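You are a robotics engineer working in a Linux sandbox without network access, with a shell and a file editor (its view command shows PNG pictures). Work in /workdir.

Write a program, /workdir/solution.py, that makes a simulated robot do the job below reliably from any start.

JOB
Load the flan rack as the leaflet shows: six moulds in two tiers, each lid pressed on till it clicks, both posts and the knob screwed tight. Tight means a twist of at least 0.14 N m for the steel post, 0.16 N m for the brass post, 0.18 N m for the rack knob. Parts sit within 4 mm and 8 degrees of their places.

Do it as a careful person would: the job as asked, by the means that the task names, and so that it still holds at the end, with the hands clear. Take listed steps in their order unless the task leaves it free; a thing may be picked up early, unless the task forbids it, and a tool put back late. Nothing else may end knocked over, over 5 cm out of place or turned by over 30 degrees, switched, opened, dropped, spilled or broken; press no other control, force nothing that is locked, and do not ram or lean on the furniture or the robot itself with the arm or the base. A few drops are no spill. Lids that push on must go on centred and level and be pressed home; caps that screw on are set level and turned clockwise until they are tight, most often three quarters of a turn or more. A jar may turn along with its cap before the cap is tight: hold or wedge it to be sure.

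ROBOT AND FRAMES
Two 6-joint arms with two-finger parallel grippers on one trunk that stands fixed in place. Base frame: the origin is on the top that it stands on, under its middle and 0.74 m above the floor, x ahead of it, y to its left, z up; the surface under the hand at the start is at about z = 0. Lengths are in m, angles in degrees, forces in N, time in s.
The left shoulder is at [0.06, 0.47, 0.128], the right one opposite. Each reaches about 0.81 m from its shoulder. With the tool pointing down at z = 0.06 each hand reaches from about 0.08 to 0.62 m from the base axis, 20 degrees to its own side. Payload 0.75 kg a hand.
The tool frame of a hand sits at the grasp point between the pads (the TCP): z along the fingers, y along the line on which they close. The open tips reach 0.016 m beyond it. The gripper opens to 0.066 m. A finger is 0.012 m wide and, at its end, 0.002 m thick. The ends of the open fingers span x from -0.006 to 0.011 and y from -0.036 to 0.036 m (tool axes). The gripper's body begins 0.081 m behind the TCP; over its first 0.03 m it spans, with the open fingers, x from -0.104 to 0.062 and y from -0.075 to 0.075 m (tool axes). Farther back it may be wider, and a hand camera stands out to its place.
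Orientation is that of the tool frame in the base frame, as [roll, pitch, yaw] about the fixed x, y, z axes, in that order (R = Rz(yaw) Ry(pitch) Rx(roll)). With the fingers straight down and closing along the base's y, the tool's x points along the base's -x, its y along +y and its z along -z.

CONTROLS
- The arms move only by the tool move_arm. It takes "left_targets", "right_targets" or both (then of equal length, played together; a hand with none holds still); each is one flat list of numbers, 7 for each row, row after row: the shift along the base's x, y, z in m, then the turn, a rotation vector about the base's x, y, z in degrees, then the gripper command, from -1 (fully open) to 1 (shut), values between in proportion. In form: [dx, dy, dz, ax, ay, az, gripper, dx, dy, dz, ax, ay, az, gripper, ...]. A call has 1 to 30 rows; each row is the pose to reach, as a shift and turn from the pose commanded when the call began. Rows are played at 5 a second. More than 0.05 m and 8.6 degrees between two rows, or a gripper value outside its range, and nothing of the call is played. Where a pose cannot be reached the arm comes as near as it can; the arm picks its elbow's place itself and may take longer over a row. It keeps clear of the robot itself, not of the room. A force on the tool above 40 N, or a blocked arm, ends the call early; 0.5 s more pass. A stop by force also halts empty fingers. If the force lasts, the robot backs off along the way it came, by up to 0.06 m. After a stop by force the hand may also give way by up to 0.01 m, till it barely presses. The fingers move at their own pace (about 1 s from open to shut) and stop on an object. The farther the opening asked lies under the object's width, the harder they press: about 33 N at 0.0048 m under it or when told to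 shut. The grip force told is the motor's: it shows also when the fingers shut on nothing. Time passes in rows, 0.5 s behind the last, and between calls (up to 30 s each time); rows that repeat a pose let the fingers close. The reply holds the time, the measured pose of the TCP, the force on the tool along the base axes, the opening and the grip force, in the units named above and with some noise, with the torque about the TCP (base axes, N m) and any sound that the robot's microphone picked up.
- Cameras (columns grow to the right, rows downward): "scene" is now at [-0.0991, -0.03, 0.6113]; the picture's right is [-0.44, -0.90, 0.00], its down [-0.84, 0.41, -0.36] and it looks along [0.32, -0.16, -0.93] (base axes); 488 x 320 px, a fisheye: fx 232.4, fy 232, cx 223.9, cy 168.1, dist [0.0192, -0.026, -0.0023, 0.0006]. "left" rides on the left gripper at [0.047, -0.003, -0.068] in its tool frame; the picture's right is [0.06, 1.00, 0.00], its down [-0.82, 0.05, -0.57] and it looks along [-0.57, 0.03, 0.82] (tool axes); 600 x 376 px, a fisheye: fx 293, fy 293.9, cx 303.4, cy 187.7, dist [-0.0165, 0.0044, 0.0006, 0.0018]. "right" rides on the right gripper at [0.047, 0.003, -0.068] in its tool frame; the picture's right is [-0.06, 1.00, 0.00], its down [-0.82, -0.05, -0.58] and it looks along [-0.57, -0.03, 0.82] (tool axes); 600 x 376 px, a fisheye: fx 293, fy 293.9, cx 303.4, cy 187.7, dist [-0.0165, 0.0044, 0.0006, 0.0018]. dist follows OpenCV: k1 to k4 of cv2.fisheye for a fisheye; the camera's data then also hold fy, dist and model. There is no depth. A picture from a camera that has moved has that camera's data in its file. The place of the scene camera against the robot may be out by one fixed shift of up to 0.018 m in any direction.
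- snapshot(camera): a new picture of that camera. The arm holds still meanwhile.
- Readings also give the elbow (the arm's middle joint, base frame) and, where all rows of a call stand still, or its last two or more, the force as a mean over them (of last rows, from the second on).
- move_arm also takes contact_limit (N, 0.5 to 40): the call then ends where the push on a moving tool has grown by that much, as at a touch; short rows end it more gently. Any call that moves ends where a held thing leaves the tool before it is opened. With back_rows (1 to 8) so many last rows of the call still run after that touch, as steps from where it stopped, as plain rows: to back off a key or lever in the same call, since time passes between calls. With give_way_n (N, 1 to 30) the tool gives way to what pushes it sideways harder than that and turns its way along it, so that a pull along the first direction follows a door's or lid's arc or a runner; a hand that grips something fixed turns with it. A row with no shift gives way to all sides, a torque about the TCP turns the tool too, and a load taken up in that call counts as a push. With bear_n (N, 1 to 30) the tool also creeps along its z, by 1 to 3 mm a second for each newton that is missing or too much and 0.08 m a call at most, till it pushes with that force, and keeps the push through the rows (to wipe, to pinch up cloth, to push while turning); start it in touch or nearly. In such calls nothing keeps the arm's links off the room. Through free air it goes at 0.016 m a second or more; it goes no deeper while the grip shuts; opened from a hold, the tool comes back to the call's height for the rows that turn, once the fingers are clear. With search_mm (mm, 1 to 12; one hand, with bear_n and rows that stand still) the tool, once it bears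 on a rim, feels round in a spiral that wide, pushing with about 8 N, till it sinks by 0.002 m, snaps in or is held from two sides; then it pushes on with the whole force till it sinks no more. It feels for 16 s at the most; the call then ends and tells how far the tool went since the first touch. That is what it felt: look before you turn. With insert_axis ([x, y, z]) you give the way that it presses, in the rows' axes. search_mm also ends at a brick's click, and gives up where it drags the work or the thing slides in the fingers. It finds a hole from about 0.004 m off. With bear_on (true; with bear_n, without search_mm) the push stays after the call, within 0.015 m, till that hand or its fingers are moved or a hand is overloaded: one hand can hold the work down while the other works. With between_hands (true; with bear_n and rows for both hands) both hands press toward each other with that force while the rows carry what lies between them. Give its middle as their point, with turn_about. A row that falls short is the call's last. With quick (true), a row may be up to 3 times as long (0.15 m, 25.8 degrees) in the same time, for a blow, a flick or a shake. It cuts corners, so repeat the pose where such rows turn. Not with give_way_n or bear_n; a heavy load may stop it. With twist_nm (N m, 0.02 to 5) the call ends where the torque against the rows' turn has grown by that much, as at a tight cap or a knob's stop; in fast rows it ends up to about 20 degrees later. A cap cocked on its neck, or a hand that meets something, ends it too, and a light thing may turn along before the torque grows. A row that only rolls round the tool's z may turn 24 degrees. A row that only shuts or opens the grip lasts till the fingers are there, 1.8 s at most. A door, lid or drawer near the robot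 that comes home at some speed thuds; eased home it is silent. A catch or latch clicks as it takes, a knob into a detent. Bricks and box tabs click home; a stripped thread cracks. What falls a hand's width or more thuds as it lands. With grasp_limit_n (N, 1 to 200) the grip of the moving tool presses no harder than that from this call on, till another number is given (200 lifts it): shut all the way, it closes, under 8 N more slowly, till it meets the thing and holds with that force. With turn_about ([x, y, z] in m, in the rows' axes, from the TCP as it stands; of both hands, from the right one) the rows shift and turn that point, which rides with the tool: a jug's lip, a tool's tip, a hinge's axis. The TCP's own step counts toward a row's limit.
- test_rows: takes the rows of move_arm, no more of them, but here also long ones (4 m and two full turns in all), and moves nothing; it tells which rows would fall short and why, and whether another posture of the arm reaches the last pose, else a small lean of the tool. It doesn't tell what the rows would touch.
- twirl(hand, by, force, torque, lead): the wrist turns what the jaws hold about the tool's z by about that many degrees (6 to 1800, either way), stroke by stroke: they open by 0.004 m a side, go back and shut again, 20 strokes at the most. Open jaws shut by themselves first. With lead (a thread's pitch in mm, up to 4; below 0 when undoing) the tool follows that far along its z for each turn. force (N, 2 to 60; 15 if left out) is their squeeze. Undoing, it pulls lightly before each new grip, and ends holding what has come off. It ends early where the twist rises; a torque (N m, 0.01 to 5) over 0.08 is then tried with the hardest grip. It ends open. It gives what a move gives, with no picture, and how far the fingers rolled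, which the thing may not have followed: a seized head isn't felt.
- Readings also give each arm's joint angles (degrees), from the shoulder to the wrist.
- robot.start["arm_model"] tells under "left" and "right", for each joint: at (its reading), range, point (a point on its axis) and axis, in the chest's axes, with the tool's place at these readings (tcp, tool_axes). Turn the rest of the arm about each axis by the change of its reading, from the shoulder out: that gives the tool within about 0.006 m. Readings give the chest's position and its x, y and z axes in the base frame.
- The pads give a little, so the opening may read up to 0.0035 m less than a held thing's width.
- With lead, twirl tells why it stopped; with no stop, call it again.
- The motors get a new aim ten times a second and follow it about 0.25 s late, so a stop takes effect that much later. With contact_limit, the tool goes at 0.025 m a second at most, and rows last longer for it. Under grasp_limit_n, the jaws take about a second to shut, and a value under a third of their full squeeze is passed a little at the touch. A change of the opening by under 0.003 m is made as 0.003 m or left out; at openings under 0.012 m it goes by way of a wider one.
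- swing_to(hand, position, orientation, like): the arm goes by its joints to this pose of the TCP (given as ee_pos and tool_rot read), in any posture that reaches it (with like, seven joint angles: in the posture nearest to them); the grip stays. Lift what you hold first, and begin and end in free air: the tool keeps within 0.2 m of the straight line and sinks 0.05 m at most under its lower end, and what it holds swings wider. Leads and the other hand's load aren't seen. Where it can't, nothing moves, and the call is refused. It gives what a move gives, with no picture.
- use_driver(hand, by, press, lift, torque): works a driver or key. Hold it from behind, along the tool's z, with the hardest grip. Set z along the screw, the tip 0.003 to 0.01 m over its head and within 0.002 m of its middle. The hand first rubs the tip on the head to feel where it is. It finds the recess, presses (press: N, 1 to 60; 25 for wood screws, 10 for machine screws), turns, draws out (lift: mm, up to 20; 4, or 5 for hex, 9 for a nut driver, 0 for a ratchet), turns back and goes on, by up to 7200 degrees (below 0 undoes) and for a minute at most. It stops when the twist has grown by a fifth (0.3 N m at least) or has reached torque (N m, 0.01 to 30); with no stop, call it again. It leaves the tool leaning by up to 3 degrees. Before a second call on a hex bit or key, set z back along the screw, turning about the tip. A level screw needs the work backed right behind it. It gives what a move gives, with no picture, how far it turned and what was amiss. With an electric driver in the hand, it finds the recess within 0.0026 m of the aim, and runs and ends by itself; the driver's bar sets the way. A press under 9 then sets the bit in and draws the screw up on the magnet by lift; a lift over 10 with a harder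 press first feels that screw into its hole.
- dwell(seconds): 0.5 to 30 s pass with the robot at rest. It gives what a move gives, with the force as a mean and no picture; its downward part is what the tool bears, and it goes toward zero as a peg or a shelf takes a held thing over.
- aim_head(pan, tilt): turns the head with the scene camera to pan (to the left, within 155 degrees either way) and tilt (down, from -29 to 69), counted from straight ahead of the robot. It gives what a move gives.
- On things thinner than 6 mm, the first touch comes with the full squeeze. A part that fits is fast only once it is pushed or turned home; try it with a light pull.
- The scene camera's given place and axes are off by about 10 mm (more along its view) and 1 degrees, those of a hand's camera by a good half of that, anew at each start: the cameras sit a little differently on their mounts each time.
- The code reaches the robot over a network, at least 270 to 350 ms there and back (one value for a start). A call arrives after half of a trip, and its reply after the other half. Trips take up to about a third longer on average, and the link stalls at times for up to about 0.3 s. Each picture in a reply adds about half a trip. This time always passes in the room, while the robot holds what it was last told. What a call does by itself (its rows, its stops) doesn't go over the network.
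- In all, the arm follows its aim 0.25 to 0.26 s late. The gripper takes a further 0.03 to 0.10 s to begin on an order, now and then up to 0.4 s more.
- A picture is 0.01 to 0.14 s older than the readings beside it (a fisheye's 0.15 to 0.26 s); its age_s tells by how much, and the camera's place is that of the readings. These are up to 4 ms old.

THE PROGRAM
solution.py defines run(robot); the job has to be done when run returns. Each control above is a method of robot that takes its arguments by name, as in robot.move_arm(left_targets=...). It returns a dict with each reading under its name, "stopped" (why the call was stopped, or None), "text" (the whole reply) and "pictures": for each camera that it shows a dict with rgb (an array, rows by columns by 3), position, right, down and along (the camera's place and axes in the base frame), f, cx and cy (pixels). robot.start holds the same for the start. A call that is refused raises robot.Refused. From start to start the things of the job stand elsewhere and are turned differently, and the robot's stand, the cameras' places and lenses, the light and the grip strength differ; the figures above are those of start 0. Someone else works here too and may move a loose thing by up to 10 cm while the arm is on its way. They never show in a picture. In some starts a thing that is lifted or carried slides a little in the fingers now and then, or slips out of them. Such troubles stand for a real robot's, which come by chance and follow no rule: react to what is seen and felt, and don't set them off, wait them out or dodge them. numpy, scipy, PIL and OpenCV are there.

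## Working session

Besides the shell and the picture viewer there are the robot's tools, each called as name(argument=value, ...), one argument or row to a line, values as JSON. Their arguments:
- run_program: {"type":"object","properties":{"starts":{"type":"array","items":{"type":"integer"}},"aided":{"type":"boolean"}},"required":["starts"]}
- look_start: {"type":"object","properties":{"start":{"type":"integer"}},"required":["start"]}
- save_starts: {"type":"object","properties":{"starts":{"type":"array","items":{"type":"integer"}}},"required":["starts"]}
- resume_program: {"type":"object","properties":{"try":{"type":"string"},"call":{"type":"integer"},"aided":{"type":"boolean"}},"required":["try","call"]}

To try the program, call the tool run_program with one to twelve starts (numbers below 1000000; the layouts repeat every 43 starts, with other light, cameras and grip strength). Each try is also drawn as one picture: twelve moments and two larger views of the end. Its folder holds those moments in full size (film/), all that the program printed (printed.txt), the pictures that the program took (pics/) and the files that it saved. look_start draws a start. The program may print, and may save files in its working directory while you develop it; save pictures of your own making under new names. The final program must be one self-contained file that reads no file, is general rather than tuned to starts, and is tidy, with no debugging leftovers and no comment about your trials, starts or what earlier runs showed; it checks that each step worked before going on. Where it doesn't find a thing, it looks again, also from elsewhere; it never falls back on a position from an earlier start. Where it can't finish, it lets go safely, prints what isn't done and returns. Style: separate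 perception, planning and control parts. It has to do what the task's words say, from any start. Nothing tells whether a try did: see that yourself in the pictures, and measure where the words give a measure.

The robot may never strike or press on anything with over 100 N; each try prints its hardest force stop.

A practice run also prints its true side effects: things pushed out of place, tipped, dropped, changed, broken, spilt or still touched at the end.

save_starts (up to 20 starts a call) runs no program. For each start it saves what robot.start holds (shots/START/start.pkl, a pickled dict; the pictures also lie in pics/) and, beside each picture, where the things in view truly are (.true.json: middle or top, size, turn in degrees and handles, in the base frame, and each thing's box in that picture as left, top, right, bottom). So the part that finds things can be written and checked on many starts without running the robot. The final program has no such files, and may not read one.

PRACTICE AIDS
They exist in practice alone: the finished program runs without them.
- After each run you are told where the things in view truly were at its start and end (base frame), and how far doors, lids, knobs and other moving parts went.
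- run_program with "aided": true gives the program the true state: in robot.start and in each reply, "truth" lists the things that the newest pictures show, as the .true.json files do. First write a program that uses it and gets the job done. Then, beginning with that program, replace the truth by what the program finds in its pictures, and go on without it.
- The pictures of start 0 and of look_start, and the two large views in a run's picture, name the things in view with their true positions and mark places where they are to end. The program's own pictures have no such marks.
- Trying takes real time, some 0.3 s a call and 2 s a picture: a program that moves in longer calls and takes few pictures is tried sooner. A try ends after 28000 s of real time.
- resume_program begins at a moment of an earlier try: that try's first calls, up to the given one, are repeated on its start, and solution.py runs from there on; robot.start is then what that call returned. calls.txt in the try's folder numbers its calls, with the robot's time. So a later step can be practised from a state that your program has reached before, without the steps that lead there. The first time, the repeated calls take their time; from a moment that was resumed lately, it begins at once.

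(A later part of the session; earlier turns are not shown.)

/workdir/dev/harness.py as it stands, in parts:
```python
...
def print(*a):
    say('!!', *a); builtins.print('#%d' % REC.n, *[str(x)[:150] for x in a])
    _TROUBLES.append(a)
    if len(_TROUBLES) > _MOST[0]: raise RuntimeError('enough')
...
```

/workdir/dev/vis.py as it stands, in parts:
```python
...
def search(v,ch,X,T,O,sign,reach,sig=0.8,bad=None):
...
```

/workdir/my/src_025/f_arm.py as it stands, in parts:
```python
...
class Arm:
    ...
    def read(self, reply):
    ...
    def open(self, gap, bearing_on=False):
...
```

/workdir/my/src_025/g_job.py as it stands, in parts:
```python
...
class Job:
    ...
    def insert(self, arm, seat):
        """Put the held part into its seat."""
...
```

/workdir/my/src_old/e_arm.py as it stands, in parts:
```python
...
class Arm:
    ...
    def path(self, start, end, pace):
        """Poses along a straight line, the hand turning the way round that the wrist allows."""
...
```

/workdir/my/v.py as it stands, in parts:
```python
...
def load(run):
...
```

```bash
cd /workdir && cat > my/snaps2.py <<'E'
import sys,glob,re; sys.path.insert(0,'/workdir/my')
from v import load
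import numpy as np
run=sys.argv[1]; L,C=load(run); tr=open('/workdir/runs/%s/trace.txt'%run).read()
snaps=[n for n in sorted(C) if 'snap' in str((C[n].get('r') or {}).get('heard'))]
for i in map(int,sys.argv[2:]):
    n=snaps[i]; s='left' if 'left_targets' in C[n]['kw'] else 'right'; p=np.array(C[n]['r'][s+'_ee_pos']); print(run,'snap',i,n)
    for k in range(n-8,n+5):
        r=C[k].get('r') or {}; T=r.get('truth',[])
        a=[t for t in T if t['name']=='mould lid' and np.linalg.norm(np.array(t['centre'])-p+[0,0,.02])<.025]
        if not a or C[k]['name']!='move_arm': continue
        a=a[0]; b=[t for t in T if t['name']=='flan mould' and np.linalg.norm(np.array(t['centre'])-a['centre']+[0,0,.027])<.015]
        m=re.search(r'#%d +(press \d+|dip|settle)'%k,tr)
        print('  ',k,'%-9s'%(m[1] if m else ''),'rows',len(C[k]['kw'][s+'_targets'])//7,'lid',a['centre'],a['foot_top_z'],a['tilt'],a['yaw'],'mould',b and (b[0]['centre'],b[0]['foot_top_z'],b[0]['tilt'],b[0]['yaw']),'tool z',r[s+'_ee_pos'][2],'gap',r[s+'_finger_gap'],r.get('heard',''))
E
python my/snaps2.py 025_start61 3 4;python my/snaps2.py 022_start17 5;python my/snaps2.py 021_start8 0; python my/snaps2.py 021_start13 4
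```

```text
025_start61 snap 3 677
   669           rows 2 lid [0.299, -0.12, 0.143] [0.132, 0.154] 1 -60.0 mould ([0.299, -0.119, 0.106], [0.085, 0.127], 0, -34.0) tool z 0.1636 gap 0.0164 
   670 settle    rows 2 lid [0.299, -0.119, 0.143] [0.132, 0.154] 1 -60.0 mould ([0.299, -0.119, 0.106], [0.085, 0.127], 0, -34.0) tool z 0.1635 gap 0.0164 
   671 dip       rows 6 lid [0.299, -0.119, 0.136] [0.125, 0.148] 1 -60.0 mould ([0.299, -0.118, 0.106], [0.084, 0.128], 1, -34.0) tool z 0.1573 gap 0.0164 
   672 press 10  rows 14 lid [0.299, -0.119, 0.134] [0.123, 0.145] 1 -60.0 mould ([0.299, -0.119, 0.106], [0.084, 0.127], 0, -34.0) tool z 0.1548 gap 0.0164 
   673           rows 1 lid [0.299, -0.12, 0.134] [0.123, 0.145] 1 -60.0 mould ([0.299, -0.119, 0.106], [0.085, 0.127], 0, -33.0) tool z 0.155 gap 0.0164 
   674           rows 2 lid [0.299, -0.12, 0.134] [0.123, 0.144] 0 -60.0 mould ([0.299, -0.119, 0.106], [0.085, 0.127], 0, -33.0) tool z 0.1553 gap 0.0223 
   675 press 14  rows 14 lid [0.299, -0.12, 0.134] [0.123, 0.144] 0 -60.0 mould ([0.299, -0.119, 0.106], [0.085, 0.127], 0, -34.0) tool z 0.1508 gap 0.0223 
   676 press 20  rows 14 lid [0.299, -0.119, 0.134] [0.123, 0.144] 0 -60.0 mould ([0.299, -0.119, 0.106], [0.085, 0.127], 0, -33.0) tool z 0.1504 gap 0.0223 
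   677 press 26  rows 14 lid [0.299, -0.119, 0.133] [0.123, 0.144] 0 -60.0 mould ([0.299, -0.119, 0.106], [0.085, 0.127], 0, -34.0) tool z 0.1504 gap 0.0223 snap
   678           rows 1 lid [0.299, -0.119, 0.134] [0.123, 0.144] 0 -60.0 mould ([0.299, -0.119, 0.106], [0.085, 0.127], 0, -34.0) tool z 0.1504 gap 0.0223 
   679           rows 2 lid [0.299, -0.119, 0.134] [0.123, 0.144] 0 -60.0 mould ([0.299, -0.119, 0.106], [0.085, 0.127], 0, -34.0) tool z 0.1506 gap 0.0344 
   680           rows 5 lid [0.299, -0.119, 0.134] [0.123, 0.144] 0 -60.0 mould ([0.299, -0.119, 0.106], [0.085, 0.127], 0, -34.0) tool z 0.1727 gap 0.0344 
   681           rows 4 lid [0.299, -0.119, 0.134] [0.123, 0.144] 0 -60.0 mould ([0.299, -0.119, 0.106], [0.085, 0.127], 0, -34.0) tool z 0.1991 gap 0.066 
025_start61 snap 4 705
   698           rows 5 lid [0.294, -0.023, 0.14] [0.129, 0.151] 1 -89.0 mould ([0.294, -0.022, 0.106], [0.085, 0.127], 0, 103.0) tool z 0.1608 gap 0.0164 
   699 settle    rows 2 lid [0.293, -0.023, 0.142] [0.131, 0.153] 1 -89.0 mould ([0.294, -0.022, 0.106], [0.085, 0.127], 0, 103.0) tool z 0.1624 gap 0.0164 
   700 dip       rows 6 lid [0.293, -0.022, 0.133] [0.123, 0.144] 0 -89.0 mould ([0.293, -0.022, 0.106], [0.085, 0.127], 0, 103.0) tool z 0.1539 gap 0.0164 
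   701 press 10  rows 14 lid [0.293, -0.022, 0.133] [0.123, 0.144] 0 -89.0 mould ([0.293, -0.022, 0.106], [0.085, 0.127], 0, 103.0) tool z 0.1539 gap 0.0164 
   702           rows 1 lid [0.293, -0.022, 0.134] [0.123, 0.144] 1 -89.0 mould ([0.293, -0.022, 0.106], [0.084, 0.127], 0, 103.0) tool z 0.154 gap 0.0164 
   703           rows 2 lid [0.293, -0.022, 0.134] [0.123, 0.144] 0 -89.0 mould ([0.293, -0.022, 0.106], [0.085, 0.127], 0, 103.0) tool z 0.1539 gap 0.0223 
   704 press 14  rows 14 lid [0.293, -0.022, 0.134] [0.123, 0.144] 0 -89.0 mould ([0.293, -0.022, 0.106], [0.085, 0.127], 0, 103.0) tool z 0.1512 gap 0.0223 
   705 press 20  rows 14 lid [0.294, -0.022, 0.132] [0.122, 0.143] 0 -89.0 mould ([0.294, -0.022, 0.106], [0.085, 0.127], 0, 103.0) tool z 0.1498 gap 0.0223 snap
   706           rows 1 lid [0.294, -0.022, 0.132] [0.122, 0.143] 0 -89.0 mould ([0.294, -0.022, 0.106], [0.085, 0.127], 0, 103.0) tool z 0.1498 gap 0.0223 
   707           rows 2 lid [0.294, -0.022, 0.132] [0.122, 0.143] 0 -89.0 mould ([0.294, -0.022, 0.106], [0.085, 0.127], 0, 103.0) tool z 0.151 gap 0.0344 
   708           rows 5 lid [0.294, -0.022, 0.132] [0.122, 0.143] 0 -89.0 mould ([0.294, -0.022, 0.106], [0.085, 0.127], 0, 103.0) tool z 0.1721 gap 0.0344 
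   709           rows 7 lid [0.294, -0.022, 0.132] [0.122, 0.143] 0 -89.0 mould ([0.294, -0.022, 0.106], [0.085, 0.127], 0, 103.0) tool z 0.1994 gap 0.066 
022_start17 snap 5 826
   818           rows 5 lid [0.257, -0.071, 0.137] [0.126, 0.148] 1 -51.0 mould ([0.26, -0.067, 0.106], [0.084, 0.128], 1, -133.0) tool z 0.1539 gap 0.0164 
   819           rows 2 lid [0.258, -0.069, 0.137] [0.126, 0.149] 2 -51.0 mould ([0.26, -0.067, 0.106], [0.085, 0.127], 0, -132.0) tool z 0.1537 gap 0.0164 
   820           rows 2 lid [0.259, -0.066, 0.138] [0.126, 0.15] 2 -51.0 mould ([0.259, -0.067, 0.106], [0.085, 0.127], 0, -132.0) tool z 0.1542 gap 0.0164 
   821           rows 2 lid [0.258, -0.067, 0.137] [0.126, 0.149] 2 -52.0 mould ([0.259, -0.067, 0.106], [0.085, 0.127], 0, -132.0) tool z 0.1539 gap 0.0164 
   822 settle    rows 2 lid [0.258, -0.068, 0.137] [0.126, 0.149] 2 -52.0 mould ([0.259, -0.067, 0.106], [0.085, 0.127], 0, -132.0) tool z 0.1539 gap 0.0164 
   823 dip       rows 4 lid [0.259, -0.067, 0.133] [0.122, 0.144] 1 -51.0 mould ([0.259, -0.067, 0.106], [0.084, 0.127], 0, -132.0) tool z 0.1497 gap 0.0164 
   824 press 10  rows 14 lid [0.259, -0.067, 0.133] [0.123, 0.144] 0 -51.0 mould ([0.259, -0.067, 0.106], [0.084, 0.127], 0, -132.0) tool z 0.1496 gap 0.0164 
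   825           rows 1 lid [0.259, -0.067, 0.133] [0.123, 0.144] 0 -51.0 mould ([0.259, -0.067, 0.106], [0.085, 0.127], 0, -132.0) tool z 0.1497 gap 0.0164 
   826           rows 2 lid [0.259, -0.067, 0.134] [0.123, 0.144] 0 -51.0 mould ([0.259, -0.067, 0.106], [0.085, 0.127], 0, -132.0) tool z 0.1496 gap 0.0224 snap
   827           rows 1 lid [0.259, -0.067, 0.134] [0.123, 0.144] 0 -51.0 mould ([0.259, -0.067, 0.106], [0.085, 0.127], 0, -132.0) tool z 0.1494 gap 0.0224 
   828           rows 2 lid [0.259, -0.067, 0.134] [0.123, 0.144] 0 -51.0 mould ([0.259, -0.067, 0.106], [0.085, 0.127], 0, -132.0) tool z 0.1497 gap 0.0343 
   829           rows 5 lid [0.259, -0.067, 0.134] [0.123, 0.144] 0 -51.0 mould ([0.259, -0.067, 0.106], [0.085, 0.127], 0, -132.0) tool z 0.1628 gap 0.0343 
   830           rows 7 lid [0.259, -0.067, 0.134] [0.123, 0.144] 0 -51.0 mould ([0.259, -0.067, 0.106], [0.085, 0.127], 0, -132.0) tool z 0.1968 gap 0.0661 
021_start8 snap 0 186
   178           rows 2 lid [0.333, -0.112, 0.067] [0.056, 0.078] 1 -25.0 mould ([0.335, -0.109, 0.035], [0.014, 0.056], 0, -84.0) tool z 0.0846 gap 0.0164 
   179           rows 2 lid [0.335, -0.109, 0.067] [0.056, 0.078] 2 -25.0 mould ([0.335, -0.109, 0.035], [0.014, 0.056], 0, -84.0) tool z 0.0849 gap 0.0164 
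   180           rows 2 lid [0.335, -0.109, 0.067] [0.056, 0.078] 1 -25.0 mould ([0.335, -0.109, 0.035], [0.014, 0.056], 0, -84.0) tool z 0.085 gap 0.0164 
   181 settle    rows 2 lid [0.335, -0.109, 0.067] [0.056, 0.078] 1 -25.0 mould ([0.335, -0.109, 0.035], [0.014, 0.056], 0, -84.0) tool z 0.0852 gap 0.0164 
   182 dip       rows 4 lid [0.335, -0.11, 0.063] [0.052, 0.075] 2 -25.0 mould ([0.335, -0.109, 0.035], [0.014, 0.056], 0, -84.0) tool z 0.0811 gap 0.0164 
   183 press 10  rows 14 lid [0.335, -0.109, 0.063] [0.052, 0.074] 1 -25.0 mould ([0.335, -0.109, 0.035], [0.014, 0.056], 0, -84.0) tool z 0.0813 gap 0.0164 
   184           rows 1 lid [0.335, -0.109, 0.063] [0.052, 0.075] 1 -25.0 mould ([0.335, -0.109, 0.035], [0.014, 0.056], 0, -84.0) tool z 0.0815 gap 0.0164 
   185           rows 2 lid [0.335, -0.109, 0.063] [0.052, 0.073] 0 -25.0 mould ([0.335, -0.109, 0.035], [0.014, 0.056], 0, -84.0) tool z 0.0815 gap 0.0224 
   186 press 14  rows 14 lid [0.335, -0.109, 0.063] [0.052, 0.073] 0 -25.0 mould ([0.335, -0.109, 0.035], [0.014, 0.056], 0, -84.0) tool z 0.0795 gap 0.0224 snap
   187           rows 1 lid [0.335, -0.109, 0.063] [0.052, 0.073] 0 -25.0 mould ([0.335, -0.109, 0.035], [0.014, 0.056], 0, -84.0) tool z 0.0797 gap 0.0224 
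   188           rows 2 lid [0.335, -0.109, 0.063] [0.052, 0.073] 0 -25.0 mould ([0.335, -0.109, 0.035], [0.014, 0.056], 0, -84.0) tool z 0.0815 gap 0.0343 
   189           rows 5 lid [0.335, -0.109, 0.063] [0.052, 0.073] 0 -25.0 mould ([0.335, -0.109, 0.035], [0.014, 0.056], 0, -84.0) tool z 0.0998 gap 0.0343 
   190           rows 7 lid [0.335, -0.109, 0.063] [0.052, 0.073] 0 -25.0 mould ([0.335, -0.109, 0.035], [0.014, 0.056], 0, -84.0) tool z 0.1289 gap 0.066 
021_start13 snap 4 888
   880           rows 5 lid [0.33, -0.033, 0.142] [0.131, 0.153] 1 -42.0 mould ([0.332, -0.032, 0.106], [0.085, 0.127], 0, -119.0) tool z 0.1583 gap 0.0164 
   881           rows 2 lid [0.332, -0.033, 0.142] [0.13, 0.153] 2 -42.0 mould ([0.332, -0.032, 0.106], [0.085, 0.127], 0, -119.0) tool z 0.1583 gap 0.0164 
   882           rows 2 lid [0.332, -0.032, 0.141] [0.13, 0.153] 2 -42.0 mould ([0.332, -0.032, 0.106], [0.085, 0.127], 0, -119.0) tool z 0.1577 gap 0.0164 
   883 settle    rows 2 lid [0.331, -0.034, 0.141] [0.13, 0.153] 1 -42.0 mould ([0.332, -0.032, 0.106], [0.085, 0.127], 0, -119.0) tool z 0.1574 gap 0.0164 
   884 dip       rows 6 lid [0.331, -0.033, 0.137] [0.125, 0.148] 1 -42.0 mould ([0.332, -0.032, 0.106], [0.084, 0.127], 0, -119.0) tool z 0.1527 gap 0.0164 
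   885 press 10  rows 14 lid [0.33, -0.033, 0.134] [0.123, 0.146] 2 -42.0 mould ([0.331, -0.033, 0.106], [0.084, 0.128], 1, -120.0) tool z 0.1506 gap 0.0164 
   886           rows 1 lid [0.33, -0.034, 0.135] [0.123, 0.146] 2 -42.0 mould ([0.331, -0.033, 0.106], [0.084, 0.128], 1, -120.0) tool z 0.1509 gap 0.0164 
   887           rows 2 lid [0.332, -0.033, 0.134] [0.123, 0.144] 0 -42.0 mould ([0.331, -0.033, 0.106], [0.085, 0.127], 0, -120.0) tool z 0.1511 gap 0.0224 
   888 press 14  rows 14 lid [0.331, -0.033, 0.134] [0.123, 0.144] 0 -42.0 mould ([0.331, -0.033, 0.106], [0.085, 0.127], 0, -120.0) tool z 0.1473 gap 0.0224 snap
   889           rows 1 lid [0.331, -0.033, 0.134] [0.123, 0.144] 0 -42.0 mould ([0.331, -0.033, 0.106], [0.085, 0.127], 0, -120.0) tool z 0.1471 gap 0.0224 
   890           rows 2 lid [0.331, -0.033, 0.134] [0.123, 0.144] 0 -42.0 mould ([0.331, -0.033, 0.106], [0.085, 0.127], 0, -120.0) tool z 0.1474 gap 0.0344 
   891           rows 5 lid [0.331, -0.033, 0.134] [0.123, 0.144] 0 -42.0 mould ([0.331, -0.033, 0.106], [0.085, 0.127], 0, -120.0) tool z 0.1652 gap 0.0344 
   892           rows 7 lid [0.331, -0.033, 0.134] [0.123, 0.144] 0 -42.0 mould ([0.331, -0.033, 0.106], [0.085, 0.127], 0, -120.0) tool z 0.1997 gap 0.066 
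```

```bash
cd /workdir && python - <<'E'
import sys,glob,collections; sys.path.insert(0,'/workdir/my')
from v import load
c=collections.Counter()
for d in sorted(glob.glob('/workdir/runs/0*_start*')):
    try: L,C=load(d.split('/')[-1])
    except Exception: continue
    for n in C:
        h=(C[n].get('r') or {}).get('heard')
        if h: c[repr(h)]+=1
print(c)
E
sed -n 184,188p runs/021_start8/calls.txt
cat > solution.py <<'E'
import numpy as np
def run(robot):
    r = robot.start; p = np.array(r['right_ee_pos']); g = [1 - 2 * 0.022 / 0.066]
    def show(tag, r):
        T = r['truth']; near = lambda name: min([t for t in T if t['name'] == name], key=lambda t: np.hypot(*(np.array(t['centre']) - p)[:2]))
        a, b = near('mould lid'), near('flan mould')
        print(tag, a['centre'], a['foot_top_z'], a['tilt'], '|', b['centre'], b['foot_top_z'], 'z', r['right_ee_pos'][2], 'F', r['right_contact_force'], r.get('heard', ''), r['stopped'] or '')
    def go(tag, zs, **k):
        show(tag, robot.move_arm(right_targets=[v for z in zs for v in (0, 0, z / 1000, 0, 0, 0, g[0])], **k))
    show('start', r)
    go('rest', [0, 0])
    for d in (12, 4, 4, 4, 4, 4): go('down %d' % d, [-d / 2, -d, -d, -d])
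    go('up', [10, 20, 32, 32])
    g[0] = 1; go('shut', [0, 0, 0], grasp_limit_n=30)
    go('lift', [5, 10, 15, 20, 25, 25])
    go('lower', [-5, -10, -15, -20, -25, -25])
    g[0] = 0; go('open', [0, 0]); go('away', [20, 40, 60])
E
```

```text
Counter({"'snap'": 178})
184 378.8 s move_arm
185 380.4 s move_arm
186 384.1 s move_arm
187 385.2 s move_arm
188 386.9 s move_arm
```

resume_program(
  try="021_start8",
  call=186,
  aided=true,
)

```text
start 8: the program ran to its end; ended at 406 s after 13 calls; force stops 0; side effects: none; picture: runs/026_start8/film.png
truly, at the start (base frame, m): flan rack base middle [0.287, -0.082, 0.013], turned -180.0 degrees; flan mould middle [0.072, 0.225, 0.021], turned 112.0 degrees; flan mould middle [0.251, 0.268, 0.027], turned 53.0 degrees; flan mould middle [0.163, 0.169, 0.021], turned -25.0 degrees; flan mould middle [0.292, 0.084, 0.027], turned -64.0 degrees; flan mould middle [0.384, 0.1, 0.027], turned -90.0 degrees; flan mould middle [0.468, 0.1, 0.027], turned -90.0 degrees; rack shelf middle [0.406, 0.282, 0.013], turned -90.0 degrees; rack cover middle [0.406, -0.422, 0.013], turned -90.0 degrees; mould lid middle [0.233, -0.48, 0.017], turned -90.0 degrees; mould lid middle [0.233, -0.39, 0.017], turned -90.0 degrees; mould lid middle [0.126, -0.273, 0.011], turned -5.0 degrees; mould lid middle [0.298, -0.24, 0.017], turned -90.0 degrees; mould lid middle [0.384, -0.24, 0.017], turned -90.0 degrees; mould lid middle [0.468, -0.24, 0.017], turned -90.0 degrees; steel post middle [0.312, 0.168, 0.052], turned -90.0 degrees
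truly, at the end (base frame, m): flan rack base middle [0.287, -0.082, 0.013], turned -180.0 degrees; flan mould middle [0.072, 0.225, 0.021], turned 112.0 degrees; flan mould middle [0.251, 0.268, 0.027], turned 53.0 degrees; flan mould middle [0.287, -0.025, 0.035], turned -26.0 degrees; flan mould middle [0.335, -0.109, 0.035], turned -84.0 degrees; flan mould middle [0.238, -0.11, 0.035], turned -109.0 degrees; flan mould middle [0.468, 0.1, 0.027], turned -90.0 degrees; rack shelf middle [0.406, 0.282, 0.013], turned -90.0 degrees; rack cover middle [0.406, -0.422, 0.013], turned -90.0 degrees; mould lid middle [0.233, -0.48, 0.017], turned -90.0 degrees; mould lid middle [0.233, -0.39, 0.017], turned -90.0 degrees; mould lid middle [0.336, -0.108, 0.063], turned -25.0 degrees; mould lid middle [0.298, -0.24, 0.017], turned -90.0 degrees; mould lid middle [0.384, -0.24, 0.017], turned -90.0 degrees; mould lid middle [0.468, -0.24, 0.017], turned -90.0 degrees; steel post middle [0.312, 0.168, 0.052], turned -90.0 degrees
start [0.335, -0.109, 0.063] [0.052, 0.073] 0 | [0.335, -0.109, 0.035] [0.014, 0.056] z 0.0796 F [3.9, 4.9, -1.1] snap 
rest [0.335, -0.109, 0.063] [0.052, 0.073] 0 | [0.335, -0.109, 0.035] [0.014, 0.056] z 0.0797 F [6.8, 8.7, -0.5]  
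down 12 [0.336, -0.109, 0.063] [0.052, 0.074] 0 | [0.336, -0.109, 0.035] [0.014, 0.056] z 0.0779 F [1.7, 3.3, 10.2]  
down 4 [0.336, -0.109, 0.063] [0.052, 0.074] 0 | [0.336, -0.109, 0.035] [0.014, 0.056] z 0.0779 F [-1.0, -0.7, 11.3]  
down 4 [0.336, -0.109, 0.063] [0.052, 0.074] 0 | [0.336, -0.109, 0.035] [0.014, 0.056] z 0.0778 F [-0.5, -0.3, 15.3]  
down 4 [0.336, -0.108, 0.063] [0.052, 0.074] 0 | [0.336, -0.109, 0.035] [0.014, 0.056] z 0.0778 F [-1.5, -1.9, 18.4]  
down 4 [0.336, -0.108, 0.063] [0.052, 0.074] 0 | [0.336, -0.109, 0.035] [0.014, 0.056] z 0.0778 F [-3.5, -3.5, 24.7]  
down 4 [0.336, -0.108, 0.063] [0.052, 0.074] 0 | [0.336, -0.109, 0.035] [0.014, 0.056] z 0.0778 F [-2.9, -4.9, 27.4]  
up [0.335, -0.109, 0.063] [0.052, 0.073] 0 | [0.335, -0.11, 0.035] [0.014, 0.056] z 0.0822 F [-3.8, -6.2, -3.0]  
shut [0.335, -0.109, 0.064] [0.053, 0.075] 0 | [0.335, -0.11, 0.036] [0.015, 0.057] z 0.0841 F [-4.6, -7.9, 0.5]  
lift [0.335, -0.11, 0.078] [0.067, 0.089] 1 | [0.334, -0.111, 0.05] [0.028, 0.072] z 0.0979 F [-0.2, 0.0, -6.6]  
lower [0.338, -0.106, 0.07] [0.059, 0.081] 1 | [0.338, -0.106, 0.042] [0.02, 0.063] z 0.09 F [4.0, 4.7, 7.8]  
open [0.336, -0.108, 0.063] [0.052, 0.073] 0 | [0.335, -0.109, 0.035] [0.014, 0.056] z 0.0896 F [0.2, 0.6, 2.0]  
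away [0.336, -0.108, 0.063] [0.052, 0.073] 0 | [0.335, -0.109, 0.035] [0.014, 0.056] z 0.1339 F [0.4, -0.2, -4.2]
```

```bash
cd /workdir && cat > my/mkpress.py <<'E'
import sys,pickle; sys.path.insert(0,'/workdir/my')
from v import load
import numpy as np
L,C=load('021_start8'); rows=np.reshape(C[186]['kw']['right_targets'],(-1,7))
touch=rows[0].copy(); plans=[]
for k in map(float,sys.argv[1:]):
    r=rows.copy(); r[:12,:6]=touch[:6]+k*(rows[:12,:6]-touch[:6]); plans.append((k,r.ravel().round(6).tolist()))
open('/workdir/solution.py','w').write('''import numpy as np
def run(robot):
    p = np.array(robot.start['right_ee_pos'])
    for k, rows in %r:
        r = robot.move_arm(right_targets=rows)
        T = r['truth']; near = lambda name: min([t for t in T if t['name'] == name], key=lambda t: np.hypot(*(np.array(t['centre']) - p)[:2]))
        a, b = near('mould lid'), near('flan mould')
        print(k, a['centre'], a['foot_top_z'], a['tilt'], '|', b['centre'], b['foot_top_z'], 'z', r['right_ee_pos'][2], r.get('heard', ''), r['stopped'] or '')
        if r.get('heard'): return
''' % plans)
print(rows[:,:3]*1e3)
E
python my/mkpress.py 2
```

```text
[[-4.28693383e-01 -5.46084561e-01 -8.55769348e+00]
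 [-4.28693383e-01 -5.46084561e-01 -8.55769348e+00]
 [-1.41623338e+00 -1.74444703e+00 -1.25497311e+01]
 [-2.42633107e+00 -2.97154572e+00 -1.65190917e+01]
 [-3.45881755e+00 -4.22716548e+00 -2.04654274e+01]
 [-4.51352183e+00 -5.51108848e+00 -2.43883935e+01]
 [-4.51352183e+00 -5.51108848e+00 -2.43883935e+01]
 [-4.51352183e+00 -5.51108848e+00 -2.43883935e+01]
 [-4.51352183e+00 -5.51108848e+00 -2.43883935e+01]
 [-3.08455395e+00 -3.77187040e+00 -1.90474208e+01]
 [-1.73701841e+00 -2.13400236e+00 -1.38224105e+01]
 [-4.28693383e-01 -5.46084561e-01 -8.55769348e+00]
 [-7.86162315e-03 -1.00144094e-02 -1.76880386e-01]
 [-7.86162315e-03 -1.00144094e-02 -1.76880386e-01]]
```

resume_program(
  try="021_start8",
  call=185,
  aided=true,
)

```text
start 8: the program ran to its end; ended at 384 s after 1 calls; force stops 0; side effects: none; picture: runs/027_start8/film.png
truly, at the start (base frame, m): flan rack base middle [0.287, -0.082, 0.013], turned -180.0 degrees; flan mould middle [0.072, 0.225, 0.021], turned 112.0 degrees; flan mould middle [0.251, 0.268, 0.027], turned 53.0 degrees; flan mould middle [0.163, 0.169, 0.021], turned -25.0 degrees; flan mould middle [0.292, 0.084, 0.027], turned -64.0 degrees; flan mould middle [0.384, 0.1, 0.027], turned -90.0 degrees; flan mould middle [0.468, 0.1, 0.027], turned -90.0 degrees; rack shelf middle [0.406, 0.282, 0.013], turned -90.0 degrees; rack cover middle [0.406, -0.422, 0.013], turned -90.0 degrees; mould lid middle [0.233, -0.48, 0.017], turned -90.0 degrees; mould lid middle [0.233, -0.39, 0.017], turned -90.0 degrees; mould lid middle [0.126, -0.273, 0.011], turned -5.0 degrees; mould lid middle [0.298, -0.24, 0.017], turned -90.0 degrees; mould lid middle [0.384, -0.24, 0.017], turned -90.0 degrees; mould lid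 middle [0.468, -0.24, 0.017], turned -90.0 degrees; steel post middle [0.312, 0.168, 0.052], turned -90.0 degrees
truly, at the end (base frame, m): flan rack base middle [0.287, -0.082, 0.013], turned -180.0 degrees; flan mould middle [0.072, 0.225, 0.021], turned 112.0 degrees; flan mould middle [0.251, 0.268, 0.027], turned 53.0 degrees; flan mould middle [0.287, -0.026, 0.035], turned -26.0 degrees; flan mould middle [0.335, -0.109, 0.035], turned -84.0 degrees; flan mould middle [0.238, -0.11, 0.035], turned -109.0 degrees; flan mould middle [0.468, 0.1, 0.027], turned -90.0 degrees; rack shelf middle [0.406, 0.282, 0.013], turned -90.0 degrees; rack cover middle [0.406, -0.422, 0.013], turned -90.0 degrees; mould lid middle [0.233, -0.48, 0.017], turned -90.0 degrees; mould lid middle [0.233, -0.39, 0.017], turned -90.0 degrees; mould lid middle [0.335, -0.109, 0.062], turned -25.0 degrees; mould lid middle [0.298, -0.24, 0.017], turned -90.0 degrees; mould lid middle [0.384, -0.24, 0.017], turned -90.0 degrees; mould lid middle [0.468, -0.24, 0.017], turned -90.0 degrees; steel post middle [0.312, 0.168, 0.052], turned -90.0 degrees
2.0 [0.335, -0.109, 0.062] [0.051, 0.072] 0 | [0.335, -0.109, 0.035] [0.014, 0.056] z 0.0768 snap
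```

```bash
cd /workdir && python my/mkpress.py 0.6 0.7 0.75 0.8 0.85 0.9 0.95 1.0 1.05 1.1 1.2 >/dev/null
```

```text
(no output)
```

resume_program(
  try="021_start8",
  call=185,
  aided=true,
)

```text
start 8: the program ran to its end; ended at 410 s after 8 calls; force stops 0; side effects: none; picture: runs/028_start8/film.png
truly, at the start (base frame, m): flan rack base middle [0.287, -0.082, 0.013], turned -180.0 degrees; flan mould middle [0.072, 0.225, 0.021], turned 112.0 degrees; flan mould middle [0.251, 0.268, 0.027], turned 53.0 degrees; flan mould middle [0.163, 0.169, 0.021], turned -25.0 degrees; flan mould middle [0.292, 0.084, 0.027], turned -64.0 degrees; flan mould middle [0.384, 0.1, 0.027], turned -90.0 degrees; flan mould middle [0.468, 0.1, 0.027], turned -90.0 degrees; rack shelf middle [0.406, 0.282, 0.013], turned -90.0 degrees; rack cover middle [0.406, -0.422, 0.013], turned -90.0 degrees; mould lid middle [0.233, -0.48, 0.017], turned -90.0 degrees; mould lid middle [0.233, -0.39, 0.017], turned -90.0 degrees; mould lid middle [0.126, -0.273, 0.011], turned -5.0 degrees; mould lid middle [0.298, -0.24, 0.017], turned -90.0 degrees; mould lid middle [0.384, -0.24, 0.017], turned -90.0 degrees; mould lid middle [0.468, -0.24, 0.017], turned -90.0 degrees; steel post middle [0.312, 0.168, 0.052], turned -90.0 degrees
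truly, at the end (base frame, m): flan rack base middle [0.287, -0.082, 0.013], turned -180.0 degrees; flan mould middle [0.072, 0.225, 0.021], turned 112.0 degrees; flan mould middle [0.251, 0.268, 0.027], turned 53.0 degrees; flan mould middle [0.287, -0.026, 0.035], turned -26.0 degrees; flan mould middle [0.335, -0.11, 0.035], turned -84.0 degrees; flan mould middle [0.238, -0.11, 0.035], turned -109.0 degrees; flan mould middle [0.468, 0.1, 0.027], turned -90.0 degrees; rack shelf middle [0.406, 0.282, 0.013], turned -90.0 degrees; rack cover middle [0.406, -0.422, 0.013], turned -90.0 degrees; mould lid middle [0.233, -0.48, 0.017], turned -90.0 degrees; mould lid middle [0.233, -0.39, 0.017], turned -90.0 degrees; mould lid middle [0.335, -0.11, 0.062], turned -26.0 degrees; mould lid middle [0.298, -0.24, 0.017], turned -90.0 degrees; mould lid middle [0.384, -0.24, 0.017], turned -90.0 degrees; mould lid middle [0.468, -0.24, 0.017], turned -90.0 degrees; steel post middle [0.312, 0.168, 0.052], turned -90.0 degrees
0.6 [0.336, -0.109, 0.063] [0.052, 0.073] 0 | [0.335, -0.109, 0.035] [0.014, 0.056] z 0.078  
0.7 [0.335, -0.11, 0.063] [0.052, 0.073] 0 | [0.335, -0.109, 0.035] [0.014, 0.056] z 0.0779  
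0.75 [0.335, -0.11, 0.063] [0.052, 0.073] 0 | [0.335, -0.109, 0.035] [0.014, 0.056] z 0.0779  
0.8 [0.335, -0.11, 0.063] [0.052, 0.073] 0 | [0.335, -0.109, 0.035] [0.014, 0.056] z 0.0782  
0.85 [0.335, -0.11, 0.063] [0.052, 0.073] 0 | [0.335, -0.11, 0.035] [0.014, 0.056] z 0.0781  
0.9 [0.335, -0.11, 0.063] [0.052, 0.073] 0 | [0.335, -0.11, 0.035] [0.014, 0.056] z 0.0782  
0.95 [0.335, -0.11, 0.063] [0.052, 0.073] 0 | [0.335, -0.11, 0.035] [0.014, 0.056] z 0.0781  
1.0 [0.335, -0.11, 0.062] [0.051, 0.072] 0 | [0.335, -0.11, 0.035] [0.014, 0.056] z 0.077 snap
```

```bash
cd /workdir && for r in runs/02[125]_start*; do grep -B2 "press 10" $r/trace.txt | grep -E "dip|press 10|snap" | awk '/dip/{d=$0; s=""} /snap/{s="SNAP"} /press 10/{print d, "|", $0, s}' | sed -E 's/ +/ /g; s/#[0-9]+ //g; s/n [0-9] bias [-0-9.]+//' ; done | cut -c1-130
```

```text
dip -8.48 [-0. -0.1] z -3.78  | press 10 moved [-0.2 0.4 -1. ] lean 0 lid-mould [ 0. 0.] z 37 tilt 1/1 SNAP
dip -7.54 [ 0.6 1.7] z -4.56  | press 10 moved [ 0.1 -0.1 -1.1] lean 1 lid-mould [ 0. 0.] z 37 tilt 0/0 SNAP
dip -7.07 [ 0.3 1.6] z -4.16  | press 10 moved [-0.5 -0.2 -1.3] lean 1 lid-mould [ 0. 0.] z 37 tilt 1/1 SNAP
dip -14.25 [ 0.4 1.2] z 0.10  | press 10 moved [ 0.3 -0.1 0.2] lean 1 lid-mould [-1. 1.] z 42 tilt 1/1 
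dip -14.34 [ 0.5 0.6] z -0.48  | press 10 moved [-0.3 -0.6 -3.2] lean 1 lid-mould [ 0. -1.] z 38 tilt 1/0 
dip -13.03 [ 0.3 0.7] z -1.05  | press 10 moved [ 0. 0.1 -2.9] lean 0 lid-mould [-1. 0.] z 38 tilt 1/0 
dip -14.47 [ 0.2 0.7] z -4.15  | press 10 moved [ 0. -0. 0.1] lean 3 lid-mould [ 0. 0.] z 38 tilt 0/0 
dip -11.97 [ 0.8 1.3] z -4.81  | press 10 moved [ 0.2 0.1 -0.7] lean 1 lid-mould [ 0. 0.] z 37 tilt 1/0 SNAP
dip -7.71 [ 0.2 0.9] z -4.57  | press 10 moved [ 0.9 -0.1 0.2] lean 1 lid-mould [ 0. 1.] z 38 tilt 1/0 
dip -6.73 [ 1.4 1.7] z -2.09  | press 10 moved [-1.3 0.5 -2.7] lean 1 lid-mould [ 0. 0.] z 38 tilt 0/0 
dip -12.01 [ 0.6 0.5] z -4.42  | press 10 moved [-0.2 -0. -1.4] lean 1 lid-mould [ 0. 0.] z 37 tilt 0/0 SNAP
dip -13.19 [-0.7 -0. ] z -0.48  | press 10 moved [-0.2 0.2 -2.1] lean 1 lid-mould [-1. 0.] z 39 tilt 2/1 
dip -9.42 [ 0. 0.1] z -3.47  | press 10 moved [ 0.4 -0.2 -0.1] lean 4 lid-mould [-1. 0.] z 39 tilt 0/0 
dip -11.05 [ 0.7 1. ] z -3.97  | press 10 moved [-0.3 -0.1 0.2] lean 1 lid-mould [-1. 0.] z 38 tilt 0/0 
dip -9.09 [-0.2 0.3] z -4.08  | press 10 moved [ 0.8 -0. -0. ] lean 1 lid-mould [ 0. -1.] z 38 tilt 1/0 
dip -8.45 [ 0.2 0.7] z -4.64  | press 10 moved [-0. -0.1 -0.3] lean 1 lid-mould [-1. -1.] z 38 tilt 0/0 
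dip -23.04 [ 0.6 0.2] z -1.09  | press 10 moved [-0.5 -0.2 -2.6] lean 0 lid-mould [-1. 0.] z 38 tilt 0/0 
dip -20.71 [-0.5 -0.2] z -0.47  | press 10 moved [-0.4 -0.6 -2.4] lean 1 lid-mould [ 0. 0.] z 38 tilt 1/0 
dip -7.77 [ 0. 1.4] z 0.06  | press 10 moved [-1. -0.2 -3. ] lean 1 lid-mould [ 0. 0.] z 38 tilt 1/0 
dip -8.64 [ 0.7 1.2] z -4.00  | press 10 moved [-0.2 -0.3 -1. ] lean 1 lid-mould [ 0. 0.] z 37 tilt 0/0 SNAP
dip -7.17 [ 0.7 0.9] z -4.60  | press 10 moved [ 0.2 -0.2 -1.2] lean 1 lid-mould [-1. 0.] z 37 tilt 0/0 SNAP
dip -11.82 [ 0.1 0.8] z -4.11  | press 10 moved [ 0.1 0.1 0. ] lean 1 lid-mould [ 0. 0.] z 38 tilt 1/0 
dip -22.68 [-0.6 0.8] z -0.28  | press 10 moved [-1.2 -0.7 0.1] lean 0 lid-mould [-2. -1.] z 41 tilt 0/0 
dip -13.26 [ 0.8 -0.3] z -0.52  | press 10 moved [-0.4 0.2 -3.2] lean 1 lid-mould [ 0. -1.] z 38 tilt 0/0 
dip -11.91 [-0.1 0.6] z -4.40  | press 10 moved [-0.1 -0.4 -0.9] lean 1 lid-mould [ 0. 0.] z 37 tilt 0/0 SNAP
dip -7.16 [ 0.4 0.6] z -4.09  | press 10 moved [ 0.1 -0.3 -0. ] lean 0 lid-mould [ 0. 0.] z 39 tilt 0/0 
dip -7.24 [ 0.9 0.5] z -3.82  | press 10 moved [ 0.5 0. 0.2] lean 1 lid-mould [ 0. 0.] z 38 tilt 1/0 
dip -8.59 [ 0.8 1.1] z -4.10  | press 10 moved [-0. -0.1 -1. ] lean 0 lid-mould [ 0. 0.] z 37 tilt 0/0 SNAP
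dip -11.47 [ 0.5 0.5] z -4.33  | press 10 moved [ 0.7 -0.1 -0.1] lean 0 lid-mould [ 0. 1.] z 38 tilt 0/0 
dip -7.57 [ 0.2 -0.7] z -3.25  | press 10 moved [ 0.4 0.1 0.1] lean 1 lid-mould [ 0. 0.] z 38 tilt 2/0 
dip -14.20 [-0.8 -0.8] z -0.96  | press 10 moved [ 0.4 -0.2 -3.7] lean 1 lid-mould [ 0. 0.] z 37 tilt 2/1 
dip -11.74 [ 0.4 0.7] z -3.89  | press 10 moved [-0.1 -0. 0.4] lean 3 lid-mould [ 0. 1.] z 38 tilt 1/0 
dip -7.43 [ 0.3 0.9] z -1.90  | press 10 moved [ 0.1 -0. 0.1] lean 1 lid-mould [-1. -1.] z 40 tilt 1/1 
dip -9.03 [-0.6 -0.9] z -1.61  | press 10 moved [ 0.3 -0. 0.1] lean 1 lid-mould [-1. -2.] z 41 tilt 2/0 
dip -10.65 [ 0.7 1.5] z -1.20  | press 10 moved [-1.2 1.1 -3.1] lean 1 lid-mould [ 0. -1.] z 38 tilt 1/0 
dip -12.62 [-0.5 1. ] z -3.89  | press 10 moved [-0.2 0.1 0. ] lean 1 lid-mould [ 0. 0.] z 38 tilt 1/0 
dip -12.83 [ 0.1 -0.1] z -4.58  | press 10 moved [ 0.1 -0.1 0.1] lean 3 lid-mould [ 1. 0.] z 38 tilt 0/0 
dip -13.37 [ 0.2 0.4] z -4.55  | press 10 moved [ 0.3 -0.3 -0.3] lean 5 lid-mould [ 1. 1.] z 37 tilt 4/1 
dip -8.98 [-0.4 0. ] z -3.42  | press 10 moved [ 0.8 -0.2 -1.1] lean 2 lid-mould [-1. -1.] z 37 tilt 1/1 SNAP
dip -6.38 [ 0.2 0.1] z -4.90  | press 10 moved [ 0.8 -0.1 -1. ] lean 1 lid-mould [ 0. 0.] z 37 tilt 0/0 SNAP
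dip -9.69 [ 0.1 1.2] z -4.24  | press 10 moved [-0.6 -0.1 -1. ] lean 0 lid-mould [ 0. 0.] z 37 tilt 0/0 SNAP
dip -14.27 [-0.2 0. ] z -3.44  | press 10 moved [-0.1 -0.4 0. ] lean 1 lid-mould [ 0. -1.] z 38 tilt 1/0 
dip -12.82 [ 0.2 0.7] z -4.25  | press 10 moved [-0.1 -0.4 0.1] lean 1 lid-mould [ 1. 0.] z 37 tilt 1/0 
dip -11.88 [-0.2 1. ] z -3.28  | press 10 moved [-0.2 -0.5 0. ] lean 3 lid-mould [ 1. 0.] z 39 tilt 0/0 
dip -9.95 [ 0.2 1. ] z -4.12  | press 10 moved [ 1. -0.4 0.2] lean 1 lid-mould [ 1. 0.] z 38 tilt 1/0 
dip -9.28 [ 0.3 0.8] z -0.94  | press 10 moved [-0.8 -0.6 -3.4] lean 1 lid-mould [ 0. 0.] z 38 tilt 0/0 
dip -7.03 [ 0.1 0.5] z -1.26  | press 10 moved [ 0.7 0.4 -3. ] lean 0 lid-mould [ 0. -1.] z 38 tilt 1/0 
dip -20.20 [ 0.9 0.6] z -4.94  | press 10 moved [-1.1 -0.1 0.4] lean 2 lid-mould [ 0. -1.] z 39 tilt 1/1 
dip -7.20 [-0.3 0.3] z -3.90  | press 10 moved [ 0.1 -0.3 -1.1] lean 1 lid-mould [ 0. 0.] z 37 tilt 0/0 SNAP
dip -9.09 [-0.1 0.7] z -3.97  | press 10 moved [ 1.4 -0. -0.8] lean 2 lid-mould [ 1. 1.] z 37 tilt 2/0 
dip -11.07 [ 0.6 0.7] z -4.07  | press 10 moved [ 0.1 0.1 -1.2] lean 1 lid-mould [ 0. 0.] z 37 tilt 0/0 SNAP
dip -8.45 [ 0.5 1.2] z -3.83  | press 10 moved [ 0.2 0.2 -0.1] lean 1 lid-mould [-1. 0.] z 38 tilt 1/0 
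dip -7.17 [-0.1 1.1] z -3.81  | press 10 moved [ 0. -0.1 -0.2] lean 1 lid-mould [ 0. 0.] z 38 tilt 1/0 
dip -14.46 [ 0.4 0.6] z -3.62  | press 10 moved [-0.7 0. 1.3] lean 1 lid-mould [ 0. 0.] z 39 tilt 0/0 
dip -13.77 [ 0.8 0.2] z -4.00  | press 10 moved [-0.5 -0.1 -0. ] lean 1 lid-mould [ 0. 0.] z 38 tilt 1/0 
dip -7.38 [ 0.2 0.8] z -3.84  | press 10 moved [ 0.3 -0.1 -0.1] lean 9 lid-mould [ 0. 0.] z 39 tilt 0/0 
dip -8.31 [ 0.7 0.1] z -3.80  | press 10 moved [ 0.2 0.2 -0. ] lean 1 lid-mould [ 0. 0.] z 38 tilt 1/0 
dip -7.01 [ 0.6 0.2] z -3.88  | press 10 moved [ 1.5 0.2 -0.3] lean 1 lid-mould [-1. 0.] z 38 tilt 1/0 
dip -5.67 [ 0.1 -0.1] z -3.22  | press 10 moved [ 0.2 0.4 -1.4] lean 1 lid-mould [ 0. -1.] z 38 tilt 0/0 
dip -12.47 [ 0.2 0.7] z -4.16  | press 10 moved [ 1. -0.4 0.1] lean 1 lid-mould [ 0. 0.] z 39 tilt 1/1 
dip -15.03 [ 0.6 0.4] z -3.88  | press 10 moved [-0.7 -0.1 0.3] lean 1 lid-mould [ 0. -1.] z 38 tilt 0/0 
dip -7.99 [ 0.1 1.1] z -4.08  | press 10 moved [-0.2 -0.6 -1. ] lean 4 lid-mould [ 0. 1.] z 38 tilt 0/0 
dip -9.24 [ 0.7 1.1] z -1.02  | press 10 moved [-0.3 -0.2 -3.4] lean 1 lid-mould [ 0. 0.] z 38 tilt 1/0 
dip -11.23 [ 1. 0.5] z -1.18  | press 10 moved [-0.7 -0.3 -3.2] lean 1 lid-mould [ 0. -1.] z 38 tilt 0/0 
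dip -8.19 [-0.1 0.7] z -4.96  | press 10 moved [ 0.4 -0.1 -1.2] lean 1 lid-mould [ 0. 0.] z 37 tilt 0/0 SNAP
dip -19.90 [-0.1 0.6] z 0.52  | press 10 moved [-0.9 -0.5 -0.9] lean 3 lid-mould [-1. -1.] z 40 tilt 3/0 
dip -19.07 [-0.1 0.9] z 0.53  | press 10 moved [-1.6 -0.7 -1.9] lean 3 lid-mould [-2. 0.] z 40 tilt 1/0 
dip -20.83 [-0.2 0.7] z -0.08  | press 10 moved [-1. -0.4 -4.3] lean 3 lid-mould [ 0. 0.] z 38 tilt 0/0 
dip -7.17 [ 0. 0.8] z -4.32  | press 10 moved [-0.1 -0.5 -1. ] lean 1 lid-mould [ 0. 0.] z 37 tilt 0/0 SNAP
dip -7.55 [ 1. 0.7] z -3.51  | press 10 moved [ 0.2 -0.1 -0. ] lean 0 lid-mould [ 0. 0.] z 39 tilt 1/0 
dip -8.02 [ 1. 0.8] z -4.30  | press 10 moved [ 0.5 0.1 0.1] lean 1 lid-mould [ 0. 0.] z 38 tilt 1/0 
dip -7.68 [ 0.7 0.2] z -4.23  | press 10 moved [ 0. -0.1 0.1] lean 1 lid-mould [ 0. 0.] z 38 tilt 1/1 
dip -9.22 [ 0.5 1.3] z -5.17  | press 10 moved [ 0. -0.1 0.1] lean 0 lid-mould [ 0. 0.] z 38 tilt 0/0 
dip -15.60 [ 1.2 -0.3] z -1.91  | press 10 moved [-0.7 0.3 -0. ] lean 1 lid-mould [ 0. 0.] z 39 tilt 1/0 
dip -14.95 [-0.5 0.6] z -4.55  | press 10 moved [ 0.6 -0.1 -1.1] lean 1 lid-mould [ 0. 0.] z 37 tilt 1/1 SNAP
dip -8.98 [-0.4 0.4] z -3.77  | press 10 moved [ 0.9 -0.3 -0.3] lean 3 lid-mould [ 0. 0.] z 38 tilt 0/0 
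dip -8.44 [-0. 0.7] z -3.71  | press 10 moved [-0.1 -0.1 -0.1] lean 1 lid-mould [ 0. 0.] z 38 tilt 1/1 
dip -8.70 [ 0.5 1.4] z -4.17  | press 10 moved [ 0.4 -0.1 -0.6] lean 3 lid-mould [ 0. 1.] z 38 tilt 0/0 
dip -6.94 [ 0.1 1.6] z -5.26  | press 10 moved [ 0.1 -0.5 -0. ] lean 1 lid-mould [ 0. 0.] z 38 tilt 0/0 
dip -17.61 [ 1. 1.4] z -4.33  | press 10 moved [ 0.7 0.2 0.2] lean 1 lid-mould [ 1. 1.] z 39 tilt 0/0 
dip -12.62 [-0.1 0.5] z -3.61  | press 10 moved [ 0.1 -0.2 -1.2] lean 1 lid-mould [ 0. 0.] z 37 tilt 0/0 SNAP
dip -6.51 [-0. 0.2] z -3.58  | press 10 moved [-0.6 0.1 0.1] lean 12 lid-mould [ 0. 0.] z 39 tilt 0/0 
dip -9.14 [ 1.2 0.7] z -0.37  | press 10 moved [-1.6 -0.1 -2.3] lean 1 lid-mould [ 0. 0.] z 39 tilt 1/1 
dip -9.84 [ 0.3 -0.4] z -1.99  | press 10 moved [ 0.3 0. -1.8] lean 0 lid-mould [ 0. -1.] z 37 tilt 2/0 
dip -9.90 [ 0.4 0.9] z -1.15  | press 10 moved [ 1.3 -0.3 -0.6] lean 1 lid-mould [ 0. 1.] z 41 tilt 1/0 
dip -10.99 [-0.2 0.2] z 0.31  | press 10 moved [-1. -0.6 -3.2] lean 1 lid-mould [-1. 0.] z 38 tilt 2/0 
dip -12.80 [-0.2 0.5] z -4.10  | press 10 moved [ 0.4 -0. -0.1] lean 0 lid-mould [ 0. 0.] z 38 tilt 0/0 
dip -7.42 [ 0.6 0.1] z -3.75  | press 10 moved [ 0.9 0.2 0.5] lean 1 lid-mould [ 0. 1.] z 39 tilt 1/0 
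dip -7.27 [ 2.2 -0.3] z -0.83  | press 10 moved [-0.5 1. -3.4] lean 1 lid-mould [ 0. 0.] z 38 tilt 0/0 
dip -9.04 [ 0.7 0.7] z -0.76  | press 10 moved [-0.8 0.1 -4.8] lean 0 lid-mould [ 0. 0.] z 37 tilt 0/0 SNAP
dip -10.57 [ 1.3 0.6] z -1.12  | press 10 moved [-1.3 0.5 -3.1] lean 0 lid-mould [ 0. 0.] z 38 tilt 1/0 
dip -8.26 [ 0. -0.2] z -1.09  | press 10 moved [ 0.4 0.2 -0.2] lean 1 lid-mould [-2. 0.] z 41 tilt 1/1 
dip -12.57 [ 1. 0.3] z -1.18  | press 10 moved [ 0.2 -0.1 -0.1] lean 1 lid-mould [-1. 0.] z 41 tilt 2/1 
dip -10.47 [-0.1 -0.5] z -4.01  | press 10 moved [ 0.6 0.7 -1.5] lean 1 lid-mould [-1. 0.] z 37 tilt 1/1 SNAP
dip -8.11 [ 0. -0.6] z -2.89  | press 10 moved [-0.2 0.3 -0.3] lean 1 lid-mould [ 0. 0.] z 39 tilt 1/1 
dip -13.23 [ 0. -0.1] z -3.60  | press 10 moved [-0.2 0.2 -0.1] lean 1 lid-mould [-1. 0.] z 38 tilt 1/0 
dip -8.30 [ 0.5 1.1] z -3.92  | press 10 moved [ 0.2 -0.1 0.4] lean 1 lid-mould [ 0. 0.] z 38 tilt 1/0 
dip -9.24 [-0. 1.3] z -4.72  | press 10 moved [-0. -0.4 0.2] lean 0 lid-mould [ 0. 0.] z 38 tilt 0/0 
dip -7.26 [ 0. 0.2] z -1.22  | press 10 moved [-0.2 -0.8 -2.1] lean 1 lid-mould [ 0. -1.] z 39 tilt 1/0 
dip -9.69 [ 0.2 1.1] z -4.31  | press 10 moved [ 0.1 -0.3 0.1] lean 1 lid-mould [ 0. 1.] z 38 tilt 0/0 
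dip -14.70 [-1. -0.7] z -1.13  | press 10 moved [ 0.3 -0.3 0.2] lean 0 lid-mould [-2. -2.] z 41 tilt 0/0 
dip -14.77 [ 0.5 0.9] z -4.51  | press 10 moved [-0.1 0.1 -0.8] lean 0 lid-mould [ 0. 0.] z 38 tilt 0/0 SNAP
dip -13.11 [-0.3 0.5] z -4.00  | press 10 moved [ 0.3 -0.1 -1. ] lean 1 lid-mould [ 0. 1.] z 38 tilt 0/0 SNAP
dip -8.65 [ 0.4 0.2] z -4.04  | press 10 moved [ 0.5 0.2 -0.2] lean 1 lid-mould [-1. -1.] z 38 tilt 1/0 
dip -9.69 [ 0.3 1.6] z -3.80  | press 10 moved [ 0.8 -0.3 -1. ] lean 1 lid-mould [ 1. 0.] z 37 tilt 1/1 SNAP
dip -7.83 [ 0.1 1.2] z -4.40  | press 10 moved [ 0.6 -0.3 -1.1] lean 1 lid-mould [ 0. 0.] z 37 tilt 0/0 SNAP
dip -12.05 [ 0.1 0.7] z -1.09  | press 10 moved [-1. -0.5 -2.4] lean 0 lid-mould [ 0. 0.] z 39 tilt 1/0 
dip -12.76 [ 0.1 1. ] z -4.24  | press 10 moved [ 0.1 -0.2 0. ] lean 0 lid-mould [ 0. 0.] z 38 tilt 0/0 
dip -8.15 [ 0.4 0.4] z -3.33  | press 10 moved [ 0.2 -0.2 0.2] lean 1 lid-mould [ 0. 1.] z 39 tilt 0/0 
```

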